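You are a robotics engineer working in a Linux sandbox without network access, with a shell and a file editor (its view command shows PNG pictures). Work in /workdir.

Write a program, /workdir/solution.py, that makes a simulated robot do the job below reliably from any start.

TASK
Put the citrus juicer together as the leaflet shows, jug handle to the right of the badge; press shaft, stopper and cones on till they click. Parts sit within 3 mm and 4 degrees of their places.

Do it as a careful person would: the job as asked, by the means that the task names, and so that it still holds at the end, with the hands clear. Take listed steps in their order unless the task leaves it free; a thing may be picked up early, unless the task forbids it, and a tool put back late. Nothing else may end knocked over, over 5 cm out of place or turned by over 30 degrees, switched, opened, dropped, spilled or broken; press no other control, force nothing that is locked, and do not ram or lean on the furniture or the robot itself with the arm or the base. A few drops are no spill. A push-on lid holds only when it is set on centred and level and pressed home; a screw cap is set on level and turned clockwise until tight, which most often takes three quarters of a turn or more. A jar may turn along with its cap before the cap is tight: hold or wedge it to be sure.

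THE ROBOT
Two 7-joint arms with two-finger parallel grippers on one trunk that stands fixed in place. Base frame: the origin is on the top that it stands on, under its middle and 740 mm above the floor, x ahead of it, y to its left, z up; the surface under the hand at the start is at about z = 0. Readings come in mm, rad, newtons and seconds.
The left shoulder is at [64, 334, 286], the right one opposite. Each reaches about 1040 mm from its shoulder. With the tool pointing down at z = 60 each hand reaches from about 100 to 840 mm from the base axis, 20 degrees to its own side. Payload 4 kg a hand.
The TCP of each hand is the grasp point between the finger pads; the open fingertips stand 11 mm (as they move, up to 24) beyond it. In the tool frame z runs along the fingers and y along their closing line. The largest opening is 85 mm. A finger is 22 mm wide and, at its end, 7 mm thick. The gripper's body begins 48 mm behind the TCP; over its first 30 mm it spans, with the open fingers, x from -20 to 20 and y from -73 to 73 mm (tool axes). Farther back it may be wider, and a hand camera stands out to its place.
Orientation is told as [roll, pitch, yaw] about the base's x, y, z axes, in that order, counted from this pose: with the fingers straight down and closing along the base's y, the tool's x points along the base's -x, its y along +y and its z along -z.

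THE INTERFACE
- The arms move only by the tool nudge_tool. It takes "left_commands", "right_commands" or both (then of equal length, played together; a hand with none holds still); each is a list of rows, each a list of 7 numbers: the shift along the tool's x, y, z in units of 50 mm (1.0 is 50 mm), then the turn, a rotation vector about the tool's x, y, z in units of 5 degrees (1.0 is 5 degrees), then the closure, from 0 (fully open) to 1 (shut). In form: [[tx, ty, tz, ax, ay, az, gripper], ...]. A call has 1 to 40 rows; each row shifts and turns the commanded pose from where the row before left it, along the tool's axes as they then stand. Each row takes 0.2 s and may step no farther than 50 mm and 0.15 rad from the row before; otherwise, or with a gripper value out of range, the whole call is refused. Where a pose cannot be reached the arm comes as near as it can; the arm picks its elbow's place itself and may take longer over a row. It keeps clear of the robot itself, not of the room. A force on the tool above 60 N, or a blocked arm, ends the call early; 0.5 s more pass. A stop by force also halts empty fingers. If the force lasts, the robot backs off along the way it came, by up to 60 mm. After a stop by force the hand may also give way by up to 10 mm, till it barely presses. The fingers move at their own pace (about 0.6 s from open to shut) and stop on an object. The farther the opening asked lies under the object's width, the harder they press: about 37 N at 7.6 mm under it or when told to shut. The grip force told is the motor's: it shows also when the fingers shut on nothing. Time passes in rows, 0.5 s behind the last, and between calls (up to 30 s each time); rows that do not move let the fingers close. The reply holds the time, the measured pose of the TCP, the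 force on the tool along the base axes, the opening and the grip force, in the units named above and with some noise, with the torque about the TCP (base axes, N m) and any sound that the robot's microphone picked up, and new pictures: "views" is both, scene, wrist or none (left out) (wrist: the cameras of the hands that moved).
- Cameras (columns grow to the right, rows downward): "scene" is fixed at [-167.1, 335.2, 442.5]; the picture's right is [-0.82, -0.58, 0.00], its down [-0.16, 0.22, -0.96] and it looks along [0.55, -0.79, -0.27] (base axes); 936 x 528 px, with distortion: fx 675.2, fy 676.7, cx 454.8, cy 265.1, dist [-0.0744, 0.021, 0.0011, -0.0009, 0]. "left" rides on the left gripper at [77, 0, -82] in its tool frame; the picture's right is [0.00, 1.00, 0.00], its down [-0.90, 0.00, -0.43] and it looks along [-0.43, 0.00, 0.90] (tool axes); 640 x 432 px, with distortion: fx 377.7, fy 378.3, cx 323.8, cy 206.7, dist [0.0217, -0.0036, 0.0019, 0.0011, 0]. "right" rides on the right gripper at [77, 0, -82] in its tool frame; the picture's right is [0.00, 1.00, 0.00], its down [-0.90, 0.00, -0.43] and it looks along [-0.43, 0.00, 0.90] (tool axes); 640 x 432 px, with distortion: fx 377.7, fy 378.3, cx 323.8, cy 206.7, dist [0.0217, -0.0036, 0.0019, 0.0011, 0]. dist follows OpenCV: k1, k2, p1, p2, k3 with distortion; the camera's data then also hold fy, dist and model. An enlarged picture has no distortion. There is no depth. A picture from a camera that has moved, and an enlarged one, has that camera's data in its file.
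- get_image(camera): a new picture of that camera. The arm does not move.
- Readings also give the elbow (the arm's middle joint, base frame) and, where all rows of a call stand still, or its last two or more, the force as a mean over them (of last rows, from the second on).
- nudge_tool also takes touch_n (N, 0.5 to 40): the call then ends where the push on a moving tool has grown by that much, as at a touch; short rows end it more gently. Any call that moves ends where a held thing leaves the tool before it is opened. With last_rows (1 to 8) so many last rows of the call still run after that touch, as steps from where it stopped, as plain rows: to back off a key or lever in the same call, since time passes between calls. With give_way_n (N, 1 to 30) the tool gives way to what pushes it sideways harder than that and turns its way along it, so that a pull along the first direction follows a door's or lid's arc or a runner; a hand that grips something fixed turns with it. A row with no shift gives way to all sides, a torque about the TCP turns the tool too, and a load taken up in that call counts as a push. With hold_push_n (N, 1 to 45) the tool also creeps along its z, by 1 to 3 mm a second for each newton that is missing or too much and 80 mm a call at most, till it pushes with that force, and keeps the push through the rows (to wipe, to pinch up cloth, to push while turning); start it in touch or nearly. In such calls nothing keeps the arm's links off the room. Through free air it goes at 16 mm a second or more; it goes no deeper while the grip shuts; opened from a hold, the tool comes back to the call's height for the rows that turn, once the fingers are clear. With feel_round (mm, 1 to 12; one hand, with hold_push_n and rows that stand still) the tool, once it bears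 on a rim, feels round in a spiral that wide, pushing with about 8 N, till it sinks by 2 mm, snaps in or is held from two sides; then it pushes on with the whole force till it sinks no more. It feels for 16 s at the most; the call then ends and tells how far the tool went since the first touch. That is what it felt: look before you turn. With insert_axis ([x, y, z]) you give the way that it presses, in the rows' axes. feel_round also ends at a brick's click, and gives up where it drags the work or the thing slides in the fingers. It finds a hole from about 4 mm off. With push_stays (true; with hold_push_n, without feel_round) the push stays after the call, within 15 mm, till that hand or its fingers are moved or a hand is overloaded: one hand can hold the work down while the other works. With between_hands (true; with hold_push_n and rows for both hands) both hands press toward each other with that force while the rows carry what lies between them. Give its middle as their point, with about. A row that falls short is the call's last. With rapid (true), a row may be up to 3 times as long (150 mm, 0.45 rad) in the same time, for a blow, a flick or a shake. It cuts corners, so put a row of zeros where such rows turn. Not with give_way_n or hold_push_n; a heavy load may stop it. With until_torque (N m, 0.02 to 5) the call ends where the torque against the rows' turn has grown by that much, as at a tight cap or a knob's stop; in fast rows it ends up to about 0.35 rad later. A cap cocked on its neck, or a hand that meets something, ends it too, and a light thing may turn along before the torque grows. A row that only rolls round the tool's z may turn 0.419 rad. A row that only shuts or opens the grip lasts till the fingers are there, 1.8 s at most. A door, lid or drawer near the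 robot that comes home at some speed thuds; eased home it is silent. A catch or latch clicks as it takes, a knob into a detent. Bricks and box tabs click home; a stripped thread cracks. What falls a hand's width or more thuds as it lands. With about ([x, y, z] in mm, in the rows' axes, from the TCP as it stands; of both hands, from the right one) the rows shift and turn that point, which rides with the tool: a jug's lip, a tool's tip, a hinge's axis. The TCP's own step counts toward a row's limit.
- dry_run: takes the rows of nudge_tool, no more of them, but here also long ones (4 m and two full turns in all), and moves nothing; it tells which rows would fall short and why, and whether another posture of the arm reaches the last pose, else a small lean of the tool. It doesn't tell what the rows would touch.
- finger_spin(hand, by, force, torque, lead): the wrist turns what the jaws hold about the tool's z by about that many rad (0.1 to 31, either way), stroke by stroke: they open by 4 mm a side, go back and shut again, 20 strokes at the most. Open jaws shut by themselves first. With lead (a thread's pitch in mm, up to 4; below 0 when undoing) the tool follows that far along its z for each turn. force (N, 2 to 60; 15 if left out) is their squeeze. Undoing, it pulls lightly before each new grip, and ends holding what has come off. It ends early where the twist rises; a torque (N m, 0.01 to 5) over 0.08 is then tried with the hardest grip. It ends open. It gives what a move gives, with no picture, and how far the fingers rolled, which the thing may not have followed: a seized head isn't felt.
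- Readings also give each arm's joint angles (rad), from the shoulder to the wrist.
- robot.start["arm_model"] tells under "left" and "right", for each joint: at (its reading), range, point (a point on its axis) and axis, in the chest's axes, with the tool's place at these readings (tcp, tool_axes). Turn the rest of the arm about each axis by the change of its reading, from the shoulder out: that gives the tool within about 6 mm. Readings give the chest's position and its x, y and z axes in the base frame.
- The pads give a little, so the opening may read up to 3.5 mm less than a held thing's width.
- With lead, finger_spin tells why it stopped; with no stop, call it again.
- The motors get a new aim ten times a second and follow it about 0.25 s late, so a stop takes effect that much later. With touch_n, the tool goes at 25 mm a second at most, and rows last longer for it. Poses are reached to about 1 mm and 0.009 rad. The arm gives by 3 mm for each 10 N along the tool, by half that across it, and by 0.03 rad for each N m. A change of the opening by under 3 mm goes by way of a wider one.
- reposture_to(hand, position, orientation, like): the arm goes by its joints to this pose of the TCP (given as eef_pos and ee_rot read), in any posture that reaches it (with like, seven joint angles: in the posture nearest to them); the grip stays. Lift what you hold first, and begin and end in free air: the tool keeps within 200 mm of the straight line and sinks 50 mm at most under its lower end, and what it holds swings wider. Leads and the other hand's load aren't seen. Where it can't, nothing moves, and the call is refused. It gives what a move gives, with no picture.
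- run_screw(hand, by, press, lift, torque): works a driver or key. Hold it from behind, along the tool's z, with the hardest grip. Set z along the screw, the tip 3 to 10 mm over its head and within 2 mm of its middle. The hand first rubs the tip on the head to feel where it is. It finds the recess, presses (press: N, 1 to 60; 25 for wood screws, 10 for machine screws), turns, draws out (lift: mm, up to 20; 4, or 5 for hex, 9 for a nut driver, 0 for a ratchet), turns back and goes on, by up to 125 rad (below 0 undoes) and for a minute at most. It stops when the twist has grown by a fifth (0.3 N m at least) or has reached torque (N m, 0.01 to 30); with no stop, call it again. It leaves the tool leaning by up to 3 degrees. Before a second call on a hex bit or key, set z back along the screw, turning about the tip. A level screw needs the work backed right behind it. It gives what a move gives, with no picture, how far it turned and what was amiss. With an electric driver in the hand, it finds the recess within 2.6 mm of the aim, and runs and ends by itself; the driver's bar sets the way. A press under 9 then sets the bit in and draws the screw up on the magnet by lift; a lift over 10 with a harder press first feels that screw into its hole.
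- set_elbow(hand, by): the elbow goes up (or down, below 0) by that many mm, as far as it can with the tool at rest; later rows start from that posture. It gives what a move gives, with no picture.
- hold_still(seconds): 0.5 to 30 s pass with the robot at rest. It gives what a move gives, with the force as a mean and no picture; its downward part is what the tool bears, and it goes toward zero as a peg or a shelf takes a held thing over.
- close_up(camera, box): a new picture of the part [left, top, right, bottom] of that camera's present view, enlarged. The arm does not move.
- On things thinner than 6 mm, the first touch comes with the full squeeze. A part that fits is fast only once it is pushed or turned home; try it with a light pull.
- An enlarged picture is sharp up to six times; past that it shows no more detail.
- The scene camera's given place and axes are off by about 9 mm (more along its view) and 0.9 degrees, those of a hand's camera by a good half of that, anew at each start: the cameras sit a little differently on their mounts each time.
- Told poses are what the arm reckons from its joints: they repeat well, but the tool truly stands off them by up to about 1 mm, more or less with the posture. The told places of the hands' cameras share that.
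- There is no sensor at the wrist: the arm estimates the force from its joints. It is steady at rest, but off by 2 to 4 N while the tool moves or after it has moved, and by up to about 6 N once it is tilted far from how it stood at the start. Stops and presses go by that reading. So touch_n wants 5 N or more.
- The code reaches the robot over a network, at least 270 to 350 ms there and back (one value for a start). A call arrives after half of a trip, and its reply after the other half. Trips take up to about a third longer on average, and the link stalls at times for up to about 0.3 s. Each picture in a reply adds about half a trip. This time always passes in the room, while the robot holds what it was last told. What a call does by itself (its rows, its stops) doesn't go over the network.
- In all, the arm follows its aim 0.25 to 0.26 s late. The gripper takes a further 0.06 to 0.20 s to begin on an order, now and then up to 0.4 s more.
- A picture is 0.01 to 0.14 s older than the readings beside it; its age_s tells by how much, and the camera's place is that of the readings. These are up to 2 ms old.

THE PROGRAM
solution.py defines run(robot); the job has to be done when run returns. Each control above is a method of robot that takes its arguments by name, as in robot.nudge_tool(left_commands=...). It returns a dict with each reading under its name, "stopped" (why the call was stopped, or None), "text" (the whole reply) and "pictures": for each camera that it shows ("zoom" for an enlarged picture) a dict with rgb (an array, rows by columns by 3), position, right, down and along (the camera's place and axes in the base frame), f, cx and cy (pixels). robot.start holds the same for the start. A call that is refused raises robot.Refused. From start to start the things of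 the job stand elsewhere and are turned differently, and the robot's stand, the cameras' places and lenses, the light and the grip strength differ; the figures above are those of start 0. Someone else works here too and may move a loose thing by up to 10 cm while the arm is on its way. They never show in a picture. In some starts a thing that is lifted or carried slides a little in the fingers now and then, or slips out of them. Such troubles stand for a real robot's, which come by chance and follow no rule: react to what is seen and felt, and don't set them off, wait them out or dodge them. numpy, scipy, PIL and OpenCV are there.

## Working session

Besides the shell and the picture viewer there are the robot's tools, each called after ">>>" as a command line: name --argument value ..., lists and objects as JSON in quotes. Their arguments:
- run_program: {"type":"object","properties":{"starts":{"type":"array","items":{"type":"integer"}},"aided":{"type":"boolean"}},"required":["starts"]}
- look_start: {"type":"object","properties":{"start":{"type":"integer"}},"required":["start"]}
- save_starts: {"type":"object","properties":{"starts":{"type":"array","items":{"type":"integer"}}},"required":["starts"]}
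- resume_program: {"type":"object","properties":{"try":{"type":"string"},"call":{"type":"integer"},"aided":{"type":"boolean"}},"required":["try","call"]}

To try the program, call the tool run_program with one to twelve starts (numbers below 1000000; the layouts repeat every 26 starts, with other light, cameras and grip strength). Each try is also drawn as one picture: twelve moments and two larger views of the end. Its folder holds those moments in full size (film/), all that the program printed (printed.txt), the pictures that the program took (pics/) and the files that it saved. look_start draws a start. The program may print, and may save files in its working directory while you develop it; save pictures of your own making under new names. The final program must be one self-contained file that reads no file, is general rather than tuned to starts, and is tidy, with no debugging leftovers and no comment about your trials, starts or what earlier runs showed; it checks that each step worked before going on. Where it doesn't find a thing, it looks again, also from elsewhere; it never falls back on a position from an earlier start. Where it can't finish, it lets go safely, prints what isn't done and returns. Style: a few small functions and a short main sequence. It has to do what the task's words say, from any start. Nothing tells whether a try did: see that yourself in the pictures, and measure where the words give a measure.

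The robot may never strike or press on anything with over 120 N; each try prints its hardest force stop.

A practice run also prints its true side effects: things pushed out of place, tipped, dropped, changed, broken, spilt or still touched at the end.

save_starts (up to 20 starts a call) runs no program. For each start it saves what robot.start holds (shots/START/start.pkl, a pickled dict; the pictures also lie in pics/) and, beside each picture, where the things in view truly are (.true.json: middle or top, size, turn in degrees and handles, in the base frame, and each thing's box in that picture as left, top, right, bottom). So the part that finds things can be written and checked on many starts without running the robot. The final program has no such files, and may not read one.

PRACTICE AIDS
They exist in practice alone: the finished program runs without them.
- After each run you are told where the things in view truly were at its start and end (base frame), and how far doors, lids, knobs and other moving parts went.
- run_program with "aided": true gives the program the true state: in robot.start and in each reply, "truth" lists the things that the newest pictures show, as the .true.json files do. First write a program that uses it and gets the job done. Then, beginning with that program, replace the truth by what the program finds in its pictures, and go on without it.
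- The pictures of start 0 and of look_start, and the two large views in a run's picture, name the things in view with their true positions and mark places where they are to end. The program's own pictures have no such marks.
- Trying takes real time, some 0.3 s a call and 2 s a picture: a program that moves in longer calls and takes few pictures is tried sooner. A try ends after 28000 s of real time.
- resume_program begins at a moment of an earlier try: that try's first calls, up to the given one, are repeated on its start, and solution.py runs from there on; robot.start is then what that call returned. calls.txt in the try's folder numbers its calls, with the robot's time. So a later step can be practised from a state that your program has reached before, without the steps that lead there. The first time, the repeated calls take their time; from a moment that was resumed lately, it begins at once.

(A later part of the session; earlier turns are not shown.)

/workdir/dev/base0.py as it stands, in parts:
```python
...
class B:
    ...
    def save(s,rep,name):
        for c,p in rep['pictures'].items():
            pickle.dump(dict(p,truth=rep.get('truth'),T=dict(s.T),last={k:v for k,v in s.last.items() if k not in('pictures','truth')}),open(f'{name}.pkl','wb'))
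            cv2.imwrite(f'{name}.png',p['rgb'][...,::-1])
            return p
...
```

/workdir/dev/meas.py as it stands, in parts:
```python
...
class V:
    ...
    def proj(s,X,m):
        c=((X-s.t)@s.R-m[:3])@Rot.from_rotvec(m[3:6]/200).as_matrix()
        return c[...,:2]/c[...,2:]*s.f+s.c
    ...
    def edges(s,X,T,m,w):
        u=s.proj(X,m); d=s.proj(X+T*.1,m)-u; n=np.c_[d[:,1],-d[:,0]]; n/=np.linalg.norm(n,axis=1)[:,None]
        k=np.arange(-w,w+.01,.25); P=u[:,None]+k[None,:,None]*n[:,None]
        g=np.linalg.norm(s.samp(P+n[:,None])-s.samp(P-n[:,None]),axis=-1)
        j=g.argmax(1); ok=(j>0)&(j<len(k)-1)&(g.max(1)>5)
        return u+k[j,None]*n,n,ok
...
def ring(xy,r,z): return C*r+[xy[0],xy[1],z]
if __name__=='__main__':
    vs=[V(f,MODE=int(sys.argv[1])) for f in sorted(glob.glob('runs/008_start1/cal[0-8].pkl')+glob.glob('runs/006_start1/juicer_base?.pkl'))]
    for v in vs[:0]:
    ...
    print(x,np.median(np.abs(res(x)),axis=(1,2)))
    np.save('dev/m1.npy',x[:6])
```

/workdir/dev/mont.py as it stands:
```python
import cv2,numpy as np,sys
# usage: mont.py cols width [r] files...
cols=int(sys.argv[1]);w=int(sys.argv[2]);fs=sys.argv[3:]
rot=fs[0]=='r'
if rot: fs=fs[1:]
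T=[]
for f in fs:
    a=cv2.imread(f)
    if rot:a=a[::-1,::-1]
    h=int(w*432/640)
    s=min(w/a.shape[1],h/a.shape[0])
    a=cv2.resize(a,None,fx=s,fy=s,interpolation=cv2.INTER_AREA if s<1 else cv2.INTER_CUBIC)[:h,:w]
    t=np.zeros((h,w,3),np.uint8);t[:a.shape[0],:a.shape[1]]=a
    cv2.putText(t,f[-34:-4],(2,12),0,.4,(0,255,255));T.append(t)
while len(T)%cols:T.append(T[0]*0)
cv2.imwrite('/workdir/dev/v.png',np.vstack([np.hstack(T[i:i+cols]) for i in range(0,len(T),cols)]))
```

```bash
cd /workdir; cat > dev/t.py <<'E'
from meas import *
MODE=int(sys.argv[1])
vs=[V(f,MODE=MODE) for f in sorted(glob.glob('runs/008_start1/cal[0-8].pkl')+glob.glob('runs/006_start1/juicer_base?.pkl'))+['runs/008_start1/sv_right0.pkl','runs/008_start1/sv_right70.pkl']+glob.glob('runs/007_start1/fine*_w.pkl')+glob.glob('runs/006_start1/pulp*_w.pkl')]
x=np.r_[3,1.2,4.4,-.3,-.3,-3,272.1,-175.4,62.,19,70]
for w in (5,5,5,3,3,3,2,2,2,2,2,2):
    E=[[v.edges(ring(x[6:8],*rz),TT,x,w) for rz in((x[8],70),(x[9],x[10]))] for v in vs]
    def res(x): return np.array([[((v.proj(ring(x[6:8],*rz),x)-u)*n).sum(1)*ok*(u>3).all(1)*(u<[636,428]).all(1) for rz,(u,n,ok) in zip(((x[8],70),(x[9],x[10])),e)] for v,e in zip(vs,E)])
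    x=least_squares(lambda x:res(x).ravel(),x,loss='cauchy',f_scale=w/3).x
print(x,np.median(np.abs(res(x)),axis=(1,2)))
np.save('dev/m1.npy',x[:6])
E
for m in 0 1 2; do python3 dev/t.py $m; done
cat > dev/rz.py <<'E'
from meas import *
m=np.load('dev/m1.npy')
P={'juicer_base':(6,(272,-175.4),62,70,72,74),'juice_jug':(6,(216,-452.5),60,70,64,74),'dust_cover':(6,(437,-375.5),10,73,66,76),'large_reamer_cone':(6,(478,-532.5),29,12,32,56),'pulp_wiper':(6,(433,-168.5),13,16,16,20),
'small_reamer_cone':(7,(422,-28.5),26,2,28,44),'fine_juice_sieve':(7,(249,21.5),63,27,66,30),'spout_stopper':(7,(460,80.5),11,20,13,25),'pulp_strainer':(7,(456,196.5),59,34,62,38),'drive_shaft':(7,(304,212.5),14,10,16,108)}
for n,(run,xy,r,z,RM,ZM) in P.items():
    vs=[V(f'runs/00{run}_start1/{n}{k}.pkl') for k in range(3)]
    xy=np.array(xy,float);v=vs[0]
    for w in(12,8,8,5,3,3):
        u,nn,ok=v.edges(ring(xy,r,z),TT,m,w)
        o=least_squares(lambda x:((v.proj(ring(x,x[2],z),m)-u)*nn).sum(1)*ok,[*xy,r],loss='cauchy',f_scale=w/3).x; xy=o[:2]
    print(n,o)
    rs=np.arange(3,RM,.2);zs=np.arange(-3,ZM,.25)
    S=0
    for v in vs:
        gx=cv2.Sobel(v.im,-1,1,0);gy=cv2.Sobel(v.im,-1,0,1)
        M=[]
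        for z in zs:
            X=rs[:,None,None]*C+[*xy,z];u=v.proj(X,m);d=v.proj(X+TT*.1,m)-u;d/=np.linalg.norm(d,axis=-1,keepdims=True);u=u.astype(np.float32)
            g=np.linalg.norm(cv2.remap(gx,u,None,1)*d[...,1:]-cv2.remap(gy,u,None,1)*d[...,:1],axis=-1)
            M.append(np.sqrt(g).mean(1))
        S=S+np.array(M)/3
    from scipy.ndimage import maximum_filter
    pk=np.argwhere((S==maximum_filter(S,(13,7))));pk=sorted(pk,key=lambda p:-S[tuple(p)])[:12]
    print('   ',' '.join('(%.1f,%.1f):%.1f'%(rs[j],zs[i],S[i,j]) for i,j in pk))
E
python3 dev/rz.py
```

```text
[   2.98    1.36    4.2    -0.68   -0.49   -1.17  272.99 -175.26   61.78   18.88   69.85] [0.38 0.25 0.   0.49 0.5  0.25 0.51 0.25 0.99 0.25 0.5  0.99 0.25 0.25 0.   0.   0.   0.   0.   0.   0.  ]
[   3.23    1.18    5.5    -0.41   -0.59   -0.9   272.19 -175.51   61.75   18.84   70.06] [0.51 0.75 0.01 0.5  0.26 0.51 1.   0.74 0.52 0.26 0.49 0.75 0.25 0.   0.   0.   0.   0.   0.   0.   0.  ]
[   3.46    1.25    5.53   -0.36   -0.7    -0.96  272.11 -175.27   61.78   18.86   69.85] [0.25 1.   0.   0.49 0.26 0.25 0.24 0.   0.98 0.26 0.87 0.51 0.24 0.01 0.   0.   0.   0.   0.   0.   0.  ]
juicer_base [ 272.12 -175.33   61.84]
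    (62.0,69.5):16.4 (19.0,69.5):12.4 (15.0,69.0):12.0 (56.6,68.0):10.3 (15.0,58.8):10.1 (19.6,62.5):9.2 (57.8,72.0):9.2 (55.6,73.2):9.0 (59.0,66.8):8.9 (64.6,56.8):8.4 (65.0,53.0):8.3 (54.6,62.0):8.3
juice_jug [ 218.05 -458.16   59.86]
    (60.0,69.8):12.6 (6.8,59.8):9.2 (59.8,11.5):8.9 (50.0,11.8):8.3 (5.2,29.8):8.1 (57.2,15.2):7.6 (7.2,12.8):7.4 (6.4,15.5):7.4 (10.6,59.5):7.4 (10.6,16.5):7.3 (6.6,51.8):7.2 (51.2,4.8):7.1
dust_cover [ 438.1  -373.45   10.51]
    (11.0,73.5):9.2 (12.8,72.5):8.0 (10.6,55.5):7.1 (13.0,57.5):7.0 (62.0,8.8):6.9 (63.2,3.2):6.8 (14.0,61.0):6.7 (55.4,35.5):6.6 (56.4,33.5):6.6 (60.6,16.5):6.5 (63.8,11.0):6.5 (62.0,17.8):6.5
large_reamer_cone [ 479.1  -532.61   29.12]
    (29.2,11.8):7.8 (3.0,-3.0):5.6 (3.0,33.0):5.1 (3.0,12.8):5.0 (6.0,32.2):5.0 (7.0,27.8):5.0 (3.0,29.5):5.0 (3.0,26.8):4.9 (27.0,24.0):4.9 (3.0,16.8):4.9 (3.0,7.5):4.9 (3.0,24.0):4.9
pulp_wiper [ 432.84 -168.91   12.86]
    (6.6,16.2):13.7 (12.8,16.0):10.9 (6.0,9.8):7.1 (6.2,6.2):7.0 (6.4,1.2):6.9 (13.2,11.0):6.4 (13.4,1.2):6.3 (3.6,8.2):6.0 (15.8,8.8):4.5 (3.0,13.0):3.9 (3.0,19.5):3.8 (10.6,19.8):3.7
small_reamer_cone [422.49 -28.44  26.04]
    (26.0,2.5):9.6 (21.0,12.8):6.7 (3.0,26.8):5.6 (3.6,20.2):5.2 (22.8,-1.0):5.0 (3.0,1.0):5.0 (3.2,-1.2):4.9 (21.2,-2.8):4.9 (22.2,3.5):4.8 (21.2,2.8):4.7 (6.2,36.5):4.5 (4.8,-3.0):4.5
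fine_juice_sieve [249.19  21.49  62.53]
    (11.6,2.5):15.9 (62.6,26.2):14.7 (60.0,27.2):13.7 (53.0,15.5):13.4 (39.4,0.0):12.1 (32.6,-0.2):12.0 (30.6,0.0):11.9 (34.2,0.0):11.9 (42.2,3.2):11.9 (29.2,0.0):11.9 (23.8,0.0):11.9 (25.6,0.0):11.9
spout_stopper [459.81  80.53  11.01]
    (11.0,20.2):7.4 (9.8,21.2):6.4 (11.0,8.0):5.5 (11.8,1.8):4.0 (6.6,-3.0):2.7 (3.8,1.2):2.7 (5.4,7.2):2.7 (3.0,0.5):2.7 (3.0,-2.5):2.6 (4.8,-0.2):2.5 (3.0,13.2):2.5 (4.2,4.8):2.3
pulp_strainer [455.68 196.51  58.65]
    (7.6,2.5):14.1 (55.8,33.5):13.3 (58.6,33.8):13.0 (27.0,3.2):8.1 (48.8,10.0):8.1 (48.8,2.5):7.3 (57.0,5.8):7.2 (56.8,-3.0):7.2 (58.0,3.2):7.2 (57.6,0.5):7.1 (50.4,-2.2):6.9 (46.0,20.0):6.7
drive_shaft [303.03 212.15  13.82]
    (4.2,104.8):9.6 (6.0,103.2):8.9 (13.8,11.2):7.7 (14.0,3.0):6.5 (6.4,85.8):5.9 (6.0,2.8):5.7 (6.2,12.0):5.4 (4.2,1.0):5.4 (6.8,48.2):5.1 (6.6,51.5):5.1 (6.8,54.8):5.1 (10.2,-2.8):5.0
```

```bash
cd /workdir/runs; python3 - <<'E'
import cv2
for p in('00','02','03','10','11','12','13','20','21'):
    cv2.imwrite(f'/tmp/p{p}.png',cv2.imread(f'006_start1/panel{p}.png')[::-1,::-1])
E
python3 ../dev/mont.py 3 620 007_start1/{juice_jug,fine_juice_sieve,pulp_strainer,dust_cover,juicer_base,drive_shaft}_s.png /tmp/p{02,10,21}.png
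```

```text
(no output)
```

View /workdir/dev/v.png

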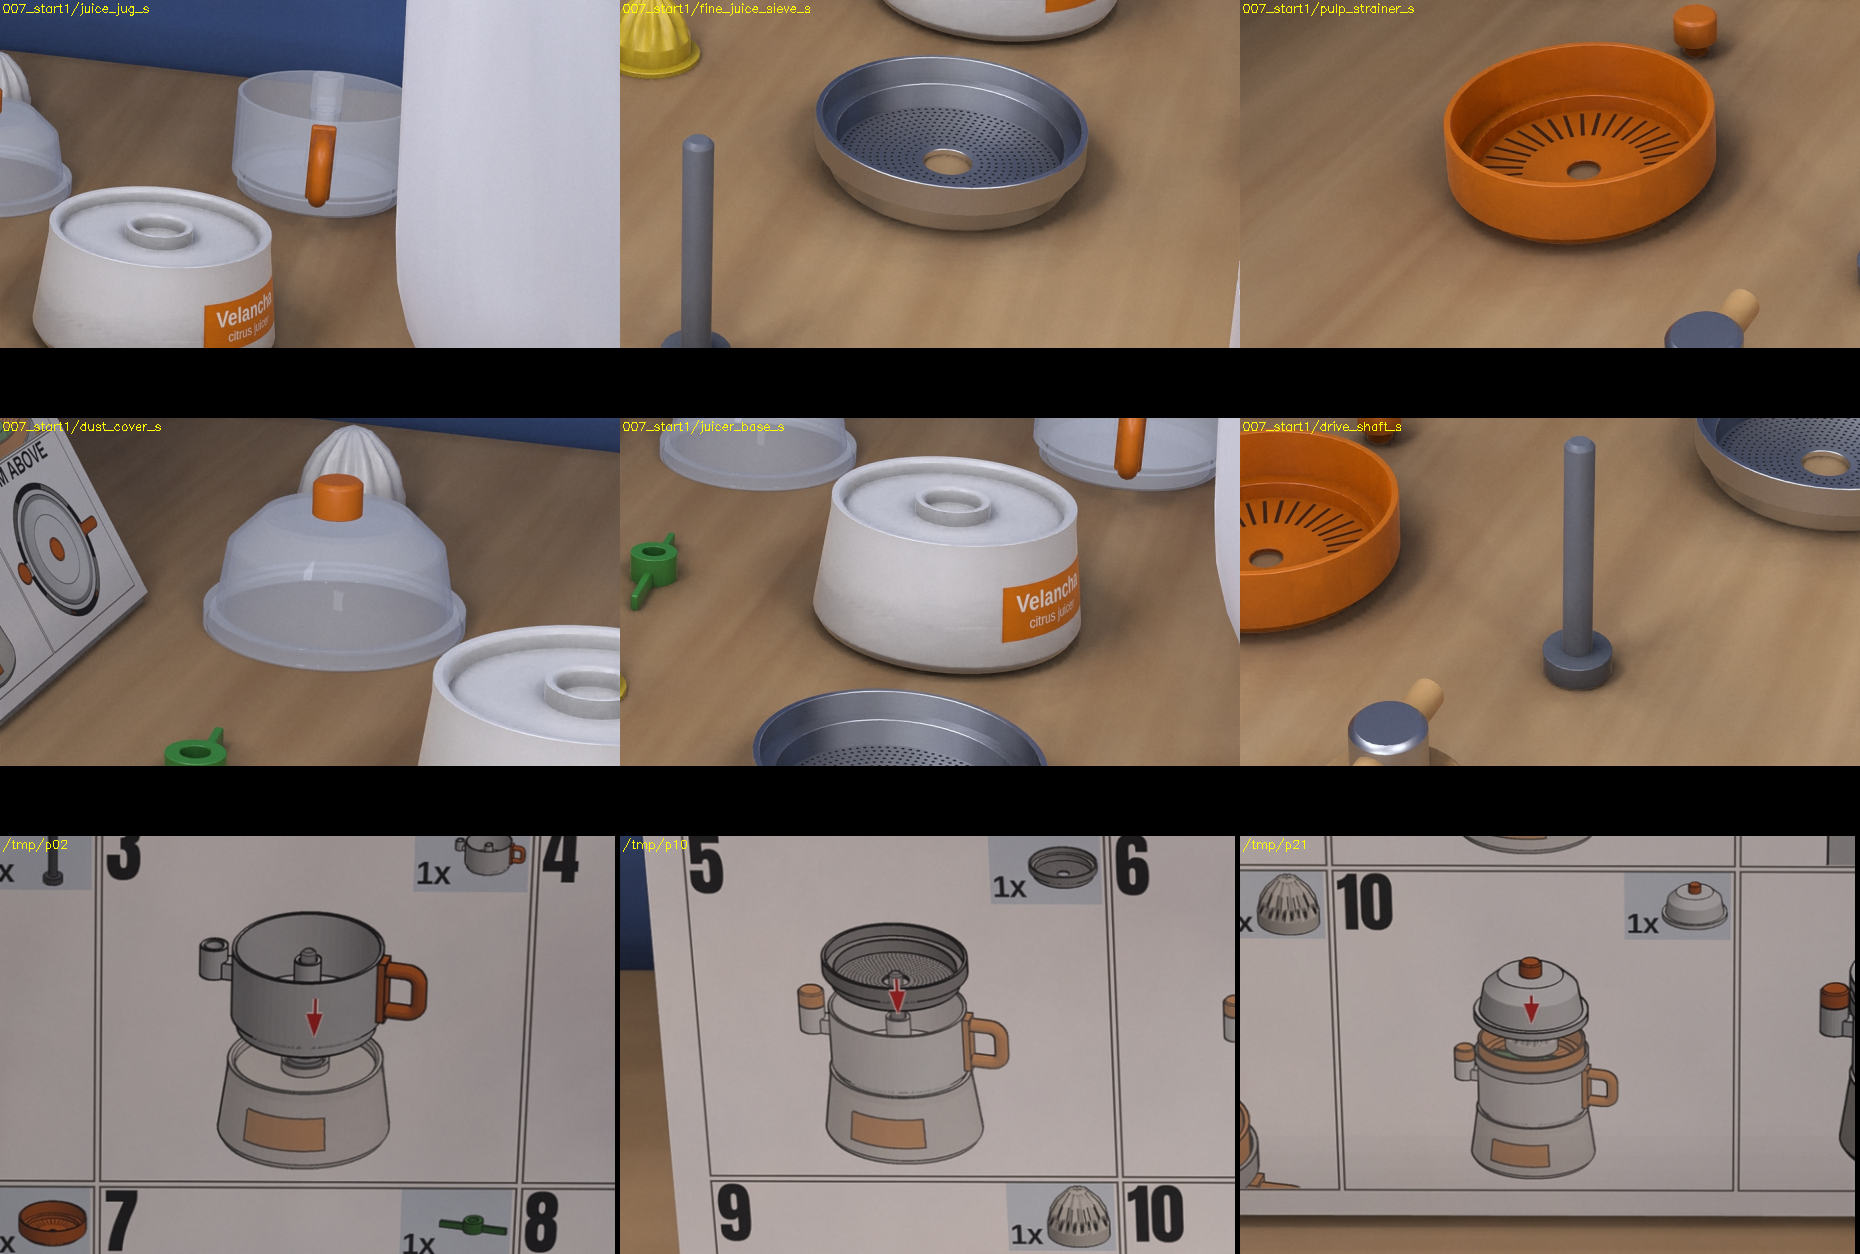

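```bash
cd /workdir; mkdir -p src; cat > src/a_head.py <<'E'
"""Puts the citrus juicer together, part by part, with the two hand cameras.

Lengths are in mm and turns in degrees, joint angles in rad; a pose is a 4 x 4 matrix in the base frame.
"""
from dataclasses import dataclass
from functools import cached_property
from itertools import product

import cv2
import numpy as np
from numpy.linalg import inv, norm
from scipy.optimize import least_squares
from scipy.spatial.transform import Rotation


class Setback(Exception):
    """A step did not work."""


# ---------------------------------------------------------------- poses

def shift(x=0.0, y=0.0, z=0.0):
    pose = np.eye(4)
    pose[:3, 3] = x, y, z
    return pose


def turn(x=0.0, y=0.0, z=0.0):
    pose = np.eye(4)
    pose[:3, :3] = cv2.Rodrigues(np.radians([x, y, z], dtype=float))[0]
    return pose


def moved(pose, points):
    return np.asarray(points) @ pose[:3, :3].T + pose[:3, 3]


def turn_of(pose):
    return Rotation.from_matrix(pose[:3, :3]).as_rotvec(degrees=True)


def heading(vector):
    return np.degrees(np.arctan2(vector[1], vector[0]))


def lean_of(pose):
    return np.degrees(np.arccos(np.clip(pose[2, 2], -1, 1)))


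def wrapped(angle, period=360):
    return (angle + period / 2) % period - period / 2


def unit(vectors):
    return vectors / np.maximum(norm(vectors, axis=-1, keepdims=True), 1e-9)


def grid(xs, ys, zs=(0,)):
    return np.stack(np.meshgrid(xs, ys, zs, indexing="ij"), -1).reshape(-1, 3).astype(float)


def span(reach, step):
    return np.arange(-reach, reach + step / 2, step)


DOWN = turn(y=180)


E
cat src/a_head.py > solution.py; cat >> solution.py <<'E'
import pickle
SIGNS={'left':np.array([-1,1,1,1,1,1,1]),'right':np.array([1,1,-1,1,-1,1,-1])}
def posture(h,T):
    sh=np.array([60,330 if h=='left' else -330,286.])
    w=T[:3,3]-309.5*T[:3,2]-sh; d=norm(w); a,b=420.8,314.4
    q4=np.arccos((d*d-a*a-b*b)/(2*a*b)); q2=np.arctan2(norm(w[:2]),w[2])-np.arctan2(b*np.sin(q4),a+b*np.cos(q4)); q1=np.arctan2(w[1],w[0])
    W=Rotation.from_euler('ZY',[q1,q2+q4]).inv()*Rotation.from_matrix((T@turn(z=180))[:3,:3])
    return np.r_[q1,q2,0,q4,W.as_euler('ZYZ')]*SIGNS[h]
def run(robot):
    last=robot.start; out=[]; T={t['name']:t for t in last['truth']}
    for h in('left','right'):
        sh=np.array([60,330 if h=='left' else -330,0.])
        az=heading(last[h+'_eef_pos']-sh)
        poses=[shift(*sh)@turn(z=az)@shift(320,0,430)@turn(z=a)@DOWN for a in(36,108,180,252,324)]
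        if abs(posture(h,poses[0])[6]-last[h+'_joint angles'][6])>abs(posture(h,poses[-1])[6]-last[h+'_joint angles'][6]): poses.reverse()
        for i,P in enumerate(poses):
            q=posture(h,P)
            try: last=robot.reposture_to(hand=h,position=P[:3,3].tolist(),orientation=Rotation.from_matrix((P@DOWN)[:3,:3]).as_euler('xyz').tolist(),like=q.tolist())
            except robot.Refused as e: print(h,i,e); continue
            if np.abs(q-last[h+'_joint angles']).max()>.4 or last['stopped']: print(h,i,q.round(2),last[h+'_joint angles'],last['stopped'])
            r=robot.get_image(camera=h)
            T.update({t['name']:t for t in r['truth']})
            out.append((h,r['pictures'][h],{k:v for k,v in last.items() if k.startswith(h)}))
    pickle.dump((out,T),open('survey.pkl','wb'))
E
```

```text
(no output)
```

>>> run_program --starts '[0,2,3,5,7,8,9,11,14,17]' --aided true

```text
start 0: the program ran to its end; ended at 49 s after 20 calls; force stops 0; side effects: none; picture: runs/009_start0/film.png
truly, at the start (base frame, mm): juicer base middle [315.0, -660.0, 35.0], turned -90.0 degrees; juice jug middle [255.0, -877.0, 35.0], turned -50.0 degrees; fine juice sieve middle [231.0, -473.0, 14.0], turned -3.0 degrees; pulp strainer middle [436.0, -329.0, 17.0], turned 73.0 degrees; pulp wiper middle [449.0, -641.0, 8.0], turned 110.0 degrees; dust cover middle [453.0, -896.0, 37.0], turned -97.0 degrees; drive shaft middle [368.0, -469.0, 52.0], turned 125.0 degrees; spout stopper middle [488.0, -1059.0, 11.0], turned -55.0 degrees; small reamer cone middle [280.0, -324.0, 20.0], turned 166.0 degrees; large reamer cone middle [343.0, -1061.0, 27.0], turned 62.0 degrees; three-armed plate middle [427.0, -15.0, 9.0], turned -90.0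 degrees; press spindle middle [325.0, -165.0, 31.0], turned -90.0 degrees; wooden leg middle [300.0, -20.0, 30.0], turned -90.0 degrees; wooden leg middle [300.0, -80.0, 30.0], turned -90.0 degrees; wooden leg middle [300.0, 40.0, 30.0], turned -90.0 degrees; pasta press leaflet middle [629.0, 170.0, 133.0], turned -90.0 degrees
truly, at the end (base frame, mm): juicer base middle [315.0, -660.0, 35.0], turned -90.0 degrees; juice jug middle [255.0, -877.0, 35.0], turned -50.0 degrees; fine juice sieve middle [231.0, -473.0, 14.0], turned -3.0 degrees; pulp strainer middle [436.0, -329.0, 17.0], turned 73.0 degrees; pulp wiper middle [449.0, -641.0, 8.0], turned 110.0 degrees; dust cover middle [453.0, -896.0, 37.0], turned -97.0 degrees; drive shaft middle [368.0, -469.0, 52.0], turned 125.0 degrees; spout stopper middle [488.0, -1059.0, 11.0], turned -55.0 degrees; small reamer cone middle [280.0, -324.0, 20.0], turned 166.0 degrees; large reamer cone middle [343.0, -1061.0, 27.0], turned 62.0 degrees; wooden leg middle [300.0, 40.0, 30.0], turned -90.0 degrees; wooden leg middle [300.0, -20.0, 30.0], turned -90.0 degrees; pasta press base middle [320.0, 170.0, 48.0], turned -90.0 degrees; wooden leg middle [300.0, -80.0, 30.0], turned -90.0 degrees; thumb nut middle [235.0, -20.0, 7.0], turned -90.0 degrees

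start 2: the program ran to its end; ended at 49 s after 20 calls; force stops 0; side effects: none; picture: runs/009_start2/film.png
truly, at the start (base frame, mm): juicer base middle [214.0, -204.0, 35.0], turned -50.0 degrees; juice jug middle [325.0, -416.0, 35.0], turned 178.0 degrees; fine juice sieve middle [131.0, -60.0, 14.0], turned -45.0 degrees; pulp strainer middle [204.0, 211.0, 17.0], turned -142.0 degrees; pulp wiper middle [372.0, -70.0, 8.0], turned 25.0 degrees; dust cover middle [492.0, -241.0, 37.0], turned 72.0 degrees; drive shaft middle [331.0, -161.0, 52.0], turned -154.0 degrees; spout stopper middle [513.0, -390.0, 11.0], turned 175.0 degrees; small reamer cone middle [120.0, 89.0, 20.0], turned -135.0 degrees; large reamer cone middle [633.0, -334.0, 27.0], turned -46.0 degrees; juicer leaflet middle [487.0, 49.0, 133.0], turned -45.0 degrees
truly, at the end (base frame, mm): juicer base middle [214.0, -204.0, 35.0], turned -50.0 degrees; juice jug middle [325.0, -416.0, 35.0], turned 178.0 degrees; fine juice sieve middle [131.0, -60.0, 14.0], turned -45.0 degrees; pulp strainer middle [204.0, 211.0, 17.0], turned -142.0 degrees; pulp wiper middle [372.0, -70.0, 8.0], turned 25.0 degrees; dust cover middle [492.0, -241.0, 37.0], turned 72.0 degrees; drive shaft middle [331.0, -161.0, 52.0], turned -154.0 degrees; spout stopper middle [513.0, -390.0, 11.0], turned 175.0 degrees; small reamer cone middle [120.0, 89.0, 20.0], turned -135.0 degrees; large reamer cone middle [633.0, -334.0, 27.0], turned -46.0 degrees; juicer leaflet middle [487.0, 49.0, 133.0], turned -45.0 degrees

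start 3: the program ran to its end; ended at 45 s after 20 calls; force stops 0; side effects: none; picture: runs/009_start3/film.png
truly, at the start (base frame, mm): juicer base middle [212.0, 129.0, 35.0], turned -156.0 degrees; juice jug middle [133.0, -121.0, 35.0], turned 91.0 degrees; fine juice sieve middle [216.0, 422.0, 14.0], turned 79.0 degrees; pulp strainer middle [394.0, 302.0, 17.0], turned -89.0 degrees; pulp wiper middle [375.0, 150.0, 8.0], turned 58.0 degrees; dust cover middle [337.0, -71.0, 37.0], turned -56.0 degrees; drive shaft middle [341.0, 409.0, 52.0], turned 33.0 degrees; spout stopper middle [288.0, 307.0, 11.0], turned -158.0 degrees; small reamer cone middle [542.0, 373.0, 20.0], turned 149.0 degrees; large reamer cone middle [464.0, -233.0, 27.0], turned 18.0 degrees; press spindle middle [275.0, 585.0, 31.0], turned -90.0 degrees; juicer leaflet middle [579.0, 90.0, 133.0], turned -90.0 degrees; three-armed plate middle [377.0, 735.0, 9.0], turned -90.0 degrees; spindle holder middle [275.0, 585.0, 15.0], turned -90.0 degrees; wooden leg middle [250.0, 670.0, 30.0], turned -90.0 degrees; pasta press leaflet middle [579.0, 920.0, 133.0], turned -90.0 degrees
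truly, at the end (base frame, mm): juicer base middle [212.0, 129.0, 35.0], turned -156.0 degrees; juice jug middle [133.0, -121.0, 35.0], turned 91.0 degrees; fine juice sieve middle [216.0, 422.0, 14.0], turned 79.0 degrees; pulp strainer middle [394.0, 302.0, 17.0], turned -89.0 degrees; pulp wiper middle [375.0, 150.0, 8.0], turned 58.0 degrees; dust cover middle [337.0, -71.0, 37.0], turned -56.0 degrees; drive shaft middle [341.0, 409.0, 52.0], turned 33.0 degrees; spout stopper middle [288.0, 307.0, 11.0], turned -158.0 degrees; small reamer cone middle [542.0, 373.0, 20.0], turned 149.0 degrees; large reamer cone middle [464.0, -233.0, 27.0], turned 18.0 degrees; press spindle middle [275.0, 585.0, 31.0], turned -90.0 degrees; spindle holder middle [275.0, 585.0, 15.0], turned -90.0 degrees; wooden leg middle [250.0, 670.0, 30.0], turned -90.0 degrees

start 5: the program ran to its end; ended at 48 s after 20 calls; force stops 0; side effects: none; picture: runs/009_start5/film.png
truly, at the start (base frame, mm): juicer base middle [268.0, -689.0, 35.0], turned -95.0 degrees; juice jug middle [154.0, -948.0, 35.0], turned 109.0 degrees; fine juice sieve middle [297.0, -517.0, 14.0], turned -96.0 degrees; pulp strainer middle [466.0, -409.0, 17.0], turned -133.0 degrees; pulp wiper middle [493.0, -684.0, 8.0], turned -87.0 degrees; dust cover middle [399.0, -911.0, 37.0], turned -117.0 degrees; drive shaft middle [409.0, -608.0, 52.0], turned 169.0 degrees; spout stopper middle [387.0, -790.0, 11.0], turned 156.0 degrees; small reamer cone middle [209.0, -394.0, 20.0], turned 116.0 degrees; large reamer cone middle [301.0, -1166.0, 27.0], turned -69.0 degrees; pasta press leaflet middle [629.0, 70.0, 133.0], turned -90.0 degrees; three-armed plate middle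 [427.0, -115.0, 9.0], turned -90.0 degrees; wooden leg middle [300.0, -120.0, 30.0], turned -90.0 degrees; pasta press base middle [320.0, 70.0, 48.0], turned -90.0 degrees; wooden leg middle [300.0, -180.0, 30.0], turned -90.0 degrees; press spindle middle [325.0, -265.0, 31.0], turned -90.0 degrees
truly, at the end (base frame, mm): juicer base middle [268.0, -689.0, 35.0], turned -95.0 degrees; juice jug middle [154.0, -948.0, 35.0], turned 109.0 degrees; fine juice sieve middle [297.0, -517.0, 14.0], turned -96.0 degrees; pulp strainer middle [466.0, -409.0, 17.0], turned -133.0 degrees; pulp wiper middle [493.0, -684.0, 8.0], turned -87.0 degrees; dust cover middle [399.0, -911.0, 37.0], turned -117.0 degrees; drive shaft middle [409.0, -608.0, 52.0], turned 169.0 degrees; spout stopper middle [387.0, -790.0, 11.0], turned 156.0 degrees; small reamer cone middle [209.0, -394.0, 20.0], turned 116.0 degrees; large reamer cone middle [301.0, -1166.0, 27.0], turned -69.0 degrees; pasta press base middle [320.0, 70.0, 48.0], turned -90.0 degrees; pasta dish middle [280.0, 240.0, 13.0], turned -90.0 degrees; wooden leg middle [300.0, -60.0, 30.0], turned -90.0 degrees

start 7: the program ran to its end; ended at 48 s after 20 calls; force stops 0; side effects: none; picture: runs/009_start7/film.png
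truly, at the start (base frame, mm): juicer base middle [232.0, -242.0, 35.0], turned -48.0 degrees; juice jug middle [339.0, -403.0, 35.0], turned -44.0 degrees; fine juice sieve middle [106.0, -137.0, 14.0], turned 131.0 degrees; pulp strainer middle [158.0, 96.0, 17.0], turned -19.0 degrees; pulp wiper middle [380.0, -156.0, 8.0], turned 56.0 degrees; dust cover middle [490.0, -267.0, 37.0], turned -48.0 degrees; drive shaft middle [165.0, -57.0, 52.0], turned 126.0 degrees; spout stopper middle [415.0, -513.0, 11.0], turned 167.0 degrees; small reamer cone middle [5.0, -214.0, 20.0], turned -143.0 degrees; large reamer cone middle [625.0, -449.0, 27.0], turned 155.0 degrees; juicer leaflet middle [500.0, -20.0, 133.0], turned -45.0 degrees
truly, at the end (base frame, mm): juicer base middle [232.0, -242.0, 35.0], turned -48.0 degrees; juice jug middle [339.0, -403.0, 35.0], turned -44.0 degrees; fine juice sieve middle [106.0, -137.0, 14.0], turned 131.0 degrees; pulp strainer middle [158.0, 96.0, 17.0], turned -19.0 degrees; pulp wiper middle [380.0, -156.0, 8.0], turned 56.0 degrees; dust cover middle [490.0, -267.0, 37.0], turned -48.0 degrees; drive shaft middle [165.0, -57.0, 52.0], turned 126.0 degrees; spout stopper middle [415.0, -513.0, 11.0], turned 167.0 degrees; small reamer cone middle [5.0, -214.0, 20.0], turned -143.0 degrees; large reamer cone middle [625.0, -449.0, 27.0], turned 155.0 degrees; juicer leaflet middle [500.0, -20.0, 133.0], turned -45.0 degrees

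start 8: the program ran to its end; ended at 48 s after 20 calls; force stops 0; side effects: none; picture: runs/009_start8/film.png
truly, at the start (base frame, mm): juicer base middle [358.0, -379.0, 35.0], turned -73.0 degrees; juice jug middle [111.0, -525.0, 35.0], turned -64.0 degrees; fine juice sieve middle [200.0, -149.0, 14.0], turned 141.0 degrees; pulp strainer middle [390.0, -183.0, 17.0], turned -115.0 degrees; pulp wiper middle [483.0, -391.0, 8.0], turned -96.0 degrees; dust cover middle [628.0, -638.0, 37.0], turned 164.0 degrees; drive shaft middle [225.0, -346.0, 52.0], turned -126.0 degrees; spout stopper middle [495.0, -542.0, 11.0], turned -84.0 degrees; small reamer cone middle [473.0, -37.0, 20.0], turned -158.0 degrees; large reamer cone middle [472.0, -746.0, 27.0], turned 177.0 degrees; juicer leaflet middle [625.0, -270.0, 133.0], turned -91.0 degrees; press spindle middle [325.0, 135.0, 31.0], turned -90.0 degrees; spindle holder middle [325.0, 135.0, 15.0], turned -90.0 degrees
truly, at the end (base frame, mm): juicer base middle [358.0, -379.0, 35.0], turned -73.0 degrees; juice jug middle [111.0, -525.0, 35.0], turned -64.0 degrees; fine juice sieve middle [200.0, -149.0, 14.0], turned 141.0 degrees; pulp strainer middle [390.0, -183.0, 17.0], turned -115.0 degrees; pulp wiper middle [483.0, -391.0, 8.0], turned -96.0 degrees; dust cover middle [628.0, -638.0, 37.0], turned 164.0 degrees; drive shaft middle [225.0, -346.0, 52.0], turned -126.0 degrees; spout stopper middle [495.0, -542.0, 11.0], turned -84.0 degrees; small reamer cone middle [473.0, -37.0, 20.0], turned -158.0 degrees; large reamer cone middle [472.0, -746.0, 27.0], turned 177.0 degrees; press spindle middle [325.0, 135.0, 31.0], turned -90.0 degrees; wooden leg middle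 [300.0, 220.0, 30.0], turned -90.0 degrees; spindle holder middle [325.0, 135.0, 15.0], turned -90.0 degrees; thumb nut middle [235.0, 215.0, 7.0], turned -90.0 degrees

start 9: the program ran to its end; ended at 48 s after 20 calls; force stops 0; side effects: none; picture: runs/009_start9/film.png
truly, at the start (base frame, mm): juicer base middle [279.0, -189.0, 35.0], turned -46.0 degrees; juice jug middle [317.0, -447.0, 35.0], turned -126.0 degrees; fine juice sieve middle [126.0, -92.0, 14.0], turned -71.0 degrees; pulp strainer middle [214.0, 60.0, 17.0], turned -37.0 degrees; pulp wiper middle [342.0, -40.0, 8.0], turned 70.0 degrees; dust cover middle [463.0, -251.0, 37.0], turned -63.0 degrees; drive shaft middle [227.0, 223.0, 52.0], turned 140.0 degrees; spout stopper middle [424.0, -89.0, 11.0], turned -130.0 degrees; small reamer cone middle [98.0, 173.0, 20.0], turned 0.0 degrees; large reamer cone middle [580.0, -478.0, 27.0], turned -30.0 degrees; juicer leaflet middle [452.0, 85.0, 133.0], turned -45.0 degrees
truly, at the end (base frame, mm): juicer base middle [279.0, -189.0, 35.0], turned -46.0 degrees; juice jug middle [317.0, -447.0, 35.0], turned -126.0 degrees; fine juice sieve middle [126.0, -92.0, 14.0], turned -71.0 degrees; pulp strainer middle [214.0, 60.0, 17.0], turned -37.0 degrees; pulp wiper middle [342.0, -40.0, 8.0], turned 70.0 degrees; dust cover middle [463.0, -251.0, 37.0], turned -63.0 degrees; drive shaft middle [227.0, 223.0, 52.0], turned 140.0 degrees; spout stopper middle [424.0, -89.0, 11.0], turned -130.0 degrees; small reamer cone middle [98.0, 173.0, 20.0], turned 0.0 degrees; large reamer cone middle [580.0, -478.0, 27.0], turned -30.0 degrees; juicer leaflet middle [452.0, 85.0, 133.0], turned -45.0 degrees

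start 11: the program ran to its end; ended at 48 s after 20 calls; force stops 0; side effects: none; picture: runs/009_start11/film.png
truly, at the start (base frame, mm): juicer base middle [309.0, -164.0, 35.0], turned -89.0 degrees; juice jug middle [322.0, -566.0, 35.0], turned -7.0 degrees; fine juice sieve middle [181.0, 12.0, 14.0], turned 52.0 degrees; pulp strainer middle [442.0, 56.0, 17.0], turned -108.0 degrees; pulp wiper middle [488.0, -214.0, 8.0], turned 107.0 degrees; dust cover middle [305.0, -391.0, 37.0], turned 151.0 degrees; drive shaft middle [330.0, 115.0, 52.0], turned 8.0 degrees; spout stopper middle [463.0, -385.0, 11.0], turned 68.0 degrees; small reamer cone middle [406.0, 195.0, 20.0], turned 41.0 degrees; large reamer cone middle [560.0, -489.0, 27.0], turned 9.0 degrees; juicer leaflet middle [630.0, -175.0, 133.0], turned -90.0 degrees; press spindle middle [325.0, 335.0, 31.0], turned -90.0 degrees; spindle holder middle [325.0, 335.0, 15.0], turned -90.0 degrees; wooden leg middle [300.0, 420.0, 30.0], turned -90.0 degrees
truly, at the end (base frame, mm): juicer base middle [309.0, -164.0, 35.0], turned -89.0 degrees; juice jug middle [322.0, -566.0, 35.0], turned -7.0 degrees; fine juice sieve middle [181.0, 12.0, 14.0], turned 52.0 degrees; pulp strainer middle [442.0, 56.0, 17.0], turned -108.0 degrees; pulp wiper middle [488.0, -214.0, 8.0], turned 107.0 degrees; dust cover middle [305.0, -391.0, 37.0], turned 151.0 degrees; drive shaft middle [330.0, 115.0, 52.0], turned 8.0 degrees; spout stopper middle [463.0, -385.0, 11.0], turned 68.0 degrees; small reamer cone middle [406.0, 195.0, 20.0], turned 41.0 degrees; large reamer cone middle [560.0, -489.0, 27.0], turned 9.0 degrees; press spindle middle [325.0, 335.0, 31.0],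 turned -90.0 degrees; spindle holder middle [325.0, 335.0, 15.0], turned -90.0 degrees; juicer leaflet middle [630.0, -175.0, 133.0], turned -90.0 degrees

start 14: the program ran to its end; ended at 47 s after 20 calls; force stops 0; side effects: none; picture: runs/009_start14/film.png
truly, at the start (base frame, mm): juicer base middle [277.0, -510.0, 35.0], turned 3.0 degrees; juice jug middle [108.0, -701.0, 35.0], turned 79.0 degrees; fine juice sieve middle [249.0, -117.0, 14.0], turned -95.0 degrees; pulp strainer middle [349.0, -317.0, 17.0], turned -174.0 degrees; pulp wiper middle [420.0, -473.0, 8.0], turned -165.0 degrees; dust cover middle [437.0, -631.0, 37.0], turned -93.0 degrees; drive shaft middle [463.0, -309.0, 52.0], turned -64.0 degrees; spout stopper middle [244.0, -384.0, 11.0], turned 167.0 degrees; small reamer cone middle [377.0, -138.0, 20.0], turned -33.0 degrees; large reamer cone middle [469.0, -752.0, 27.0], turned -87.0 degrees; juicer leaflet middle [633.0, -431.0, 133.0], turned -90.0 degrees; press spindle middle [325.0, 35.0, 31.0], turned -90.0 degrees; spindle holder middle [325.0, 35.0, 15.0], turned -90.0 degrees; three-armed plate middle [427.0, 185.0, 9.0], turned -90.0 degrees; wooden leg middle [300.0, 120.0, 30.0], turned -90.0 degrees; thumb nut middle [235.0, 115.0, 7.0], turned -90.0 degrees
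truly, at the end (base frame, mm): juicer base middle [277.0, -510.0, 35.0], turned 3.0 degrees; juice jug middle [108.0, -701.0, 35.0], turned 79.0 degrees; fine juice sieve middle [249.0, -117.0, 14.0], turned -95.0 degrees; pulp strainer middle [349.0, -317.0, 17.0], turned -174.0 degrees; pulp wiper middle [420.0, -473.0, 8.0], turned -165.0 degrees; dust cover middle [437.0, -631.0, 37.0], turned -93.0 degrees; drive shaft middle [463.0, -309.0, 52.0], turned -64.0 degrees; spout stopper middle [244.0, -384.0, 11.0], turned 167.0 degrees; small reamer cone middle [377.0, -138.0, 20.0], turned -33.0 degrees; large reamer cone middle [469.0, -752.0, 27.0], turned -87.0 degrees; press spindle middle [325.0, 35.0, 31.0], turned -90.0 degrees; wooden leg middle [300.0, 120.0, 30.0], turned -90.0 degrees; wooden leg middle [300.0, 180.0, 30.0], turned -90.0 degrees; wooden leg middle [300.0, 240.0, 30.0], turned -90.0 degrees; spindle holder middle [325.0, 35.0, 15.0], turned -90.0 degrees; thumb nut middle [235.0, 115.0, 7.0], turned -90.0 degrees

start 17: the program ran to its end; ended at 47 s after 20 calls; force stops 0; side effects: none; picture: runs/009_start17/film.png
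truly, at the start (base frame, mm): juicer base middle [215.0, 40.0, 35.0], turned -90.0 degrees; juice jug middle [169.0, -158.0, 35.0], turned -127.0 degrees; fine juice sieve middle [45.0, 167.0, 14.0], turned -105.0 degrees; pulp strainer middle [254.0, 305.0, 17.0], turned -82.0 degrees; pulp wiper middle [335.0, 46.0, 8.0], turned 87.0 degrees; dust cover middle [356.0, -154.0, 37.0], turned -89.0 degrees; drive shaft middle [390.0, 16.0, 52.0], turned -175.0 degrees; spout stopper middle [87.0, 10.0, 11.0], turned -168.0 degrees; small reamer cone middle [401.0, 404.0, 20.0], turned 25.0 degrees; large reamer cone middle [383.0, -334.0, 27.0], turned -29.0 degrees; press spindle middle [225.0, 535.0, 31.0], turned -90.0 degrees; juicer leaflet middle [533.0, 56.0, 133.0], turned -91.0 degrees; spindle holder middle [225.0, 535.0, 15.0], turned -90.0 degrees; wooden leg middle [200.0, 620.0, 30.0], turned -90.0 degrees; three-armed plate middle [327.0, 685.0, 9.0], turned -90.0 degrees; wooden leg middle [200.0, 680.0, 30.0], turned -90.0 degrees
truly, at the end (base frame, mm): juicer base middle [215.0, 40.0, 35.0], turned -90.0 degrees; juice jug middle [169.0, -158.0, 35.0], turned -127.0 degrees; fine juice sieve middle [45.0, 167.0, 14.0], turned -105.0 degrees; pulp strainer middle [254.0, 305.0, 17.0], turned -82.0 degrees; pulp wiper middle [335.0, 46.0, 8.0], turned 87.0 degrees; dust cover middle [356.0, -154.0, 37.0], turned -89.0 degrees; drive shaft middle [390.0, 16.0, 52.0], turned -175.0 degrees; spout stopper middle [87.0, 10.0, 11.0], turned -168.0 degrees; small reamer cone middle [401.0, 404.0, 20.0], turned 25.0 degrees; large reamer cone middle [383.0, -334.0, 27.0], turned -29.0 degrees; press spindle middle [225.0, 535.0, 31.0], turned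 -90.0 degrees
```

```bash
cd /workdir; cat runs/009_start*/printed.txt; cat > dev/t.py <<'E'
import sys; sys.path.insert(0,'src')
from a_head import *
import pickle,glob
np.set_printoptions(suppress=True,precision=2,linewidth=200)
S={'juicer base':(38,62),'juice jug':(30,12),'fine juice sieve':(52,15),'pulp strainer':(20,3),'pulp wiper':(9,14),'dust cover':(40,40),'drive shaft':(0,50),'spout stopper':(2,17),'small reamer cone':(12,15),'large reamer cone':(15,20),'juicer leaflet':(60,150)}
col=[(0,0,0),(200,100,200),(128,128,128),(0,100,255),(0,160,0),(200,200,0),(100,0,0),(0,0,255),(0,200,200),(255,0,255),(150,200,150)]
im=np.full((800,900,3),255,np.uint8)
P=lambda c:(int(400+c[0]*250),int(500-c[1]*250))
for k in np.arange(-2,2.1,.25):
    cv2.line(im,P((k,-3)),P((k,3)),(230,230,230));cv2.line(im,P((-3,k)),P((3,k)),(230,230,230))
    cv2.putText(im,'%.2f'%k,(P((k,0))[0]-15,790),0,.35,(0,0,0));cv2.putText(im,'%.2f'%k,(0,P((0,k))[1]),0,.35,(0,0,0))
for f in sorted(glob.glob('runs/009_*/survey.pkl')):
    out,T=pickle.load(open(f,'rb')); W=[]
    for h,p,L in out:
        l=np.log(cv2.GaussianBlur(p['rgb'].astype(np.float32),(0,0),1)+6); c=np.dstack([l[...,0]-l[...,1],l[...,1]-l[...,2]])
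        w=np.median(c[(c[...,0]>.1)&(c[...,0]<.5)&(c[...,1]>.15)&(c[...,1]<.6)],0);W.append(w)
        c-=w
        for q in c[5::40,5::40].reshape(-1,2): cv2.circle(im,P(q),0,(180,200,220))
        for (n,(r,z)),cl in zip(S.items(),col):
            if n not in T: continue
            for a in range(5):
                d=np.array([T[n]['centre'][0]+r*np.cos(a),T[n]['centre'][1]+r*np.sin(a),z])-p['position'];Z=d@p['along']
                u=p['cx']+p['f']*(d@p['right'])/Z;v=p['cy']+p['f']*(d@p['down'])/Z
                if 0<Z<620 and 0<u<640 and 0<v<260: cv2.circle(im,P(c[int(v),int(u)]),1,cl,-1)
    print(f[5:16],np.array(W).T.ravel())
cv2.imwrite('dev/v.png',im)
E
python3 dev/t.py
```

```text
009_start0/ [0.18 0.18 0.18 0.18 0.19 0.21 0.2  0.2  0.21 0.21 0.32 0.3  0.31 0.32 0.32 0.3  0.29 0.29 0.3  0.3 ]
009_start11 [0.18 0.17 0.17 0.19 0.19 0.21 0.21 0.21 0.2  0.2  0.29 0.28 0.28 0.3  0.3  0.27 0.29 0.28 0.28 0.27]
009_start14 [0.17 0.16 0.17 0.18 0.18 0.22 0.22 0.22 0.23 0.23 0.28 0.26 0.27 0.28 0.29 0.26 0.26 0.26 0.27 0.26]
009_start17 [0.24 0.24 0.23 0.23 0.23 0.19 0.2  0.2  0.19 0.19 0.3  0.31 0.3  0.29 0.29 0.26 0.26 0.26 0.25 0.25]
009_start2/ [0.24 0.23 0.22 0.23 0.24 0.21 0.2  0.2  0.2  0.21 0.35 0.34 0.33 0.33 0.35 0.3  0.28 0.29 0.29 0.3 ]
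009_start3/ [0.17 0.17 0.16 0.16 0.16 0.22 0.22 0.22 0.22 0.21 0.24 0.25 0.24 0.23 0.23 0.27 0.28 0.28 0.27 0.26]
009_start5/ [0.23 0.22 0.22 0.23 0.23 0.18 0.17 0.17 0.17 0.18 0.3  0.28 0.29 0.3  0.31 0.26 0.25 0.25 0.26 0.27]
009_start7/ [0.2  0.19 0.18 0.19 0.19 0.22 0.2  0.21 0.21 0.22 0.3  0.29 0.29 0.3  0.31 0.29 0.28 0.29 0.29 0.3 ]
009_start8/ [0.19 0.18 0.18 0.19 0.19 0.2  0.2  0.2  0.2  0.21 0.26 0.25 0.25 0.27 0.27 0.23 0.23 0.24 0.24 0.24]
009_start9/ [0.25 0.24 0.23 0.24 0.24 0.25 0.24 0.24 0.23 0.24 0.31 0.31 0.3  0.3  0.31 0.29 0.27 0.28 0.27 0.27]
```

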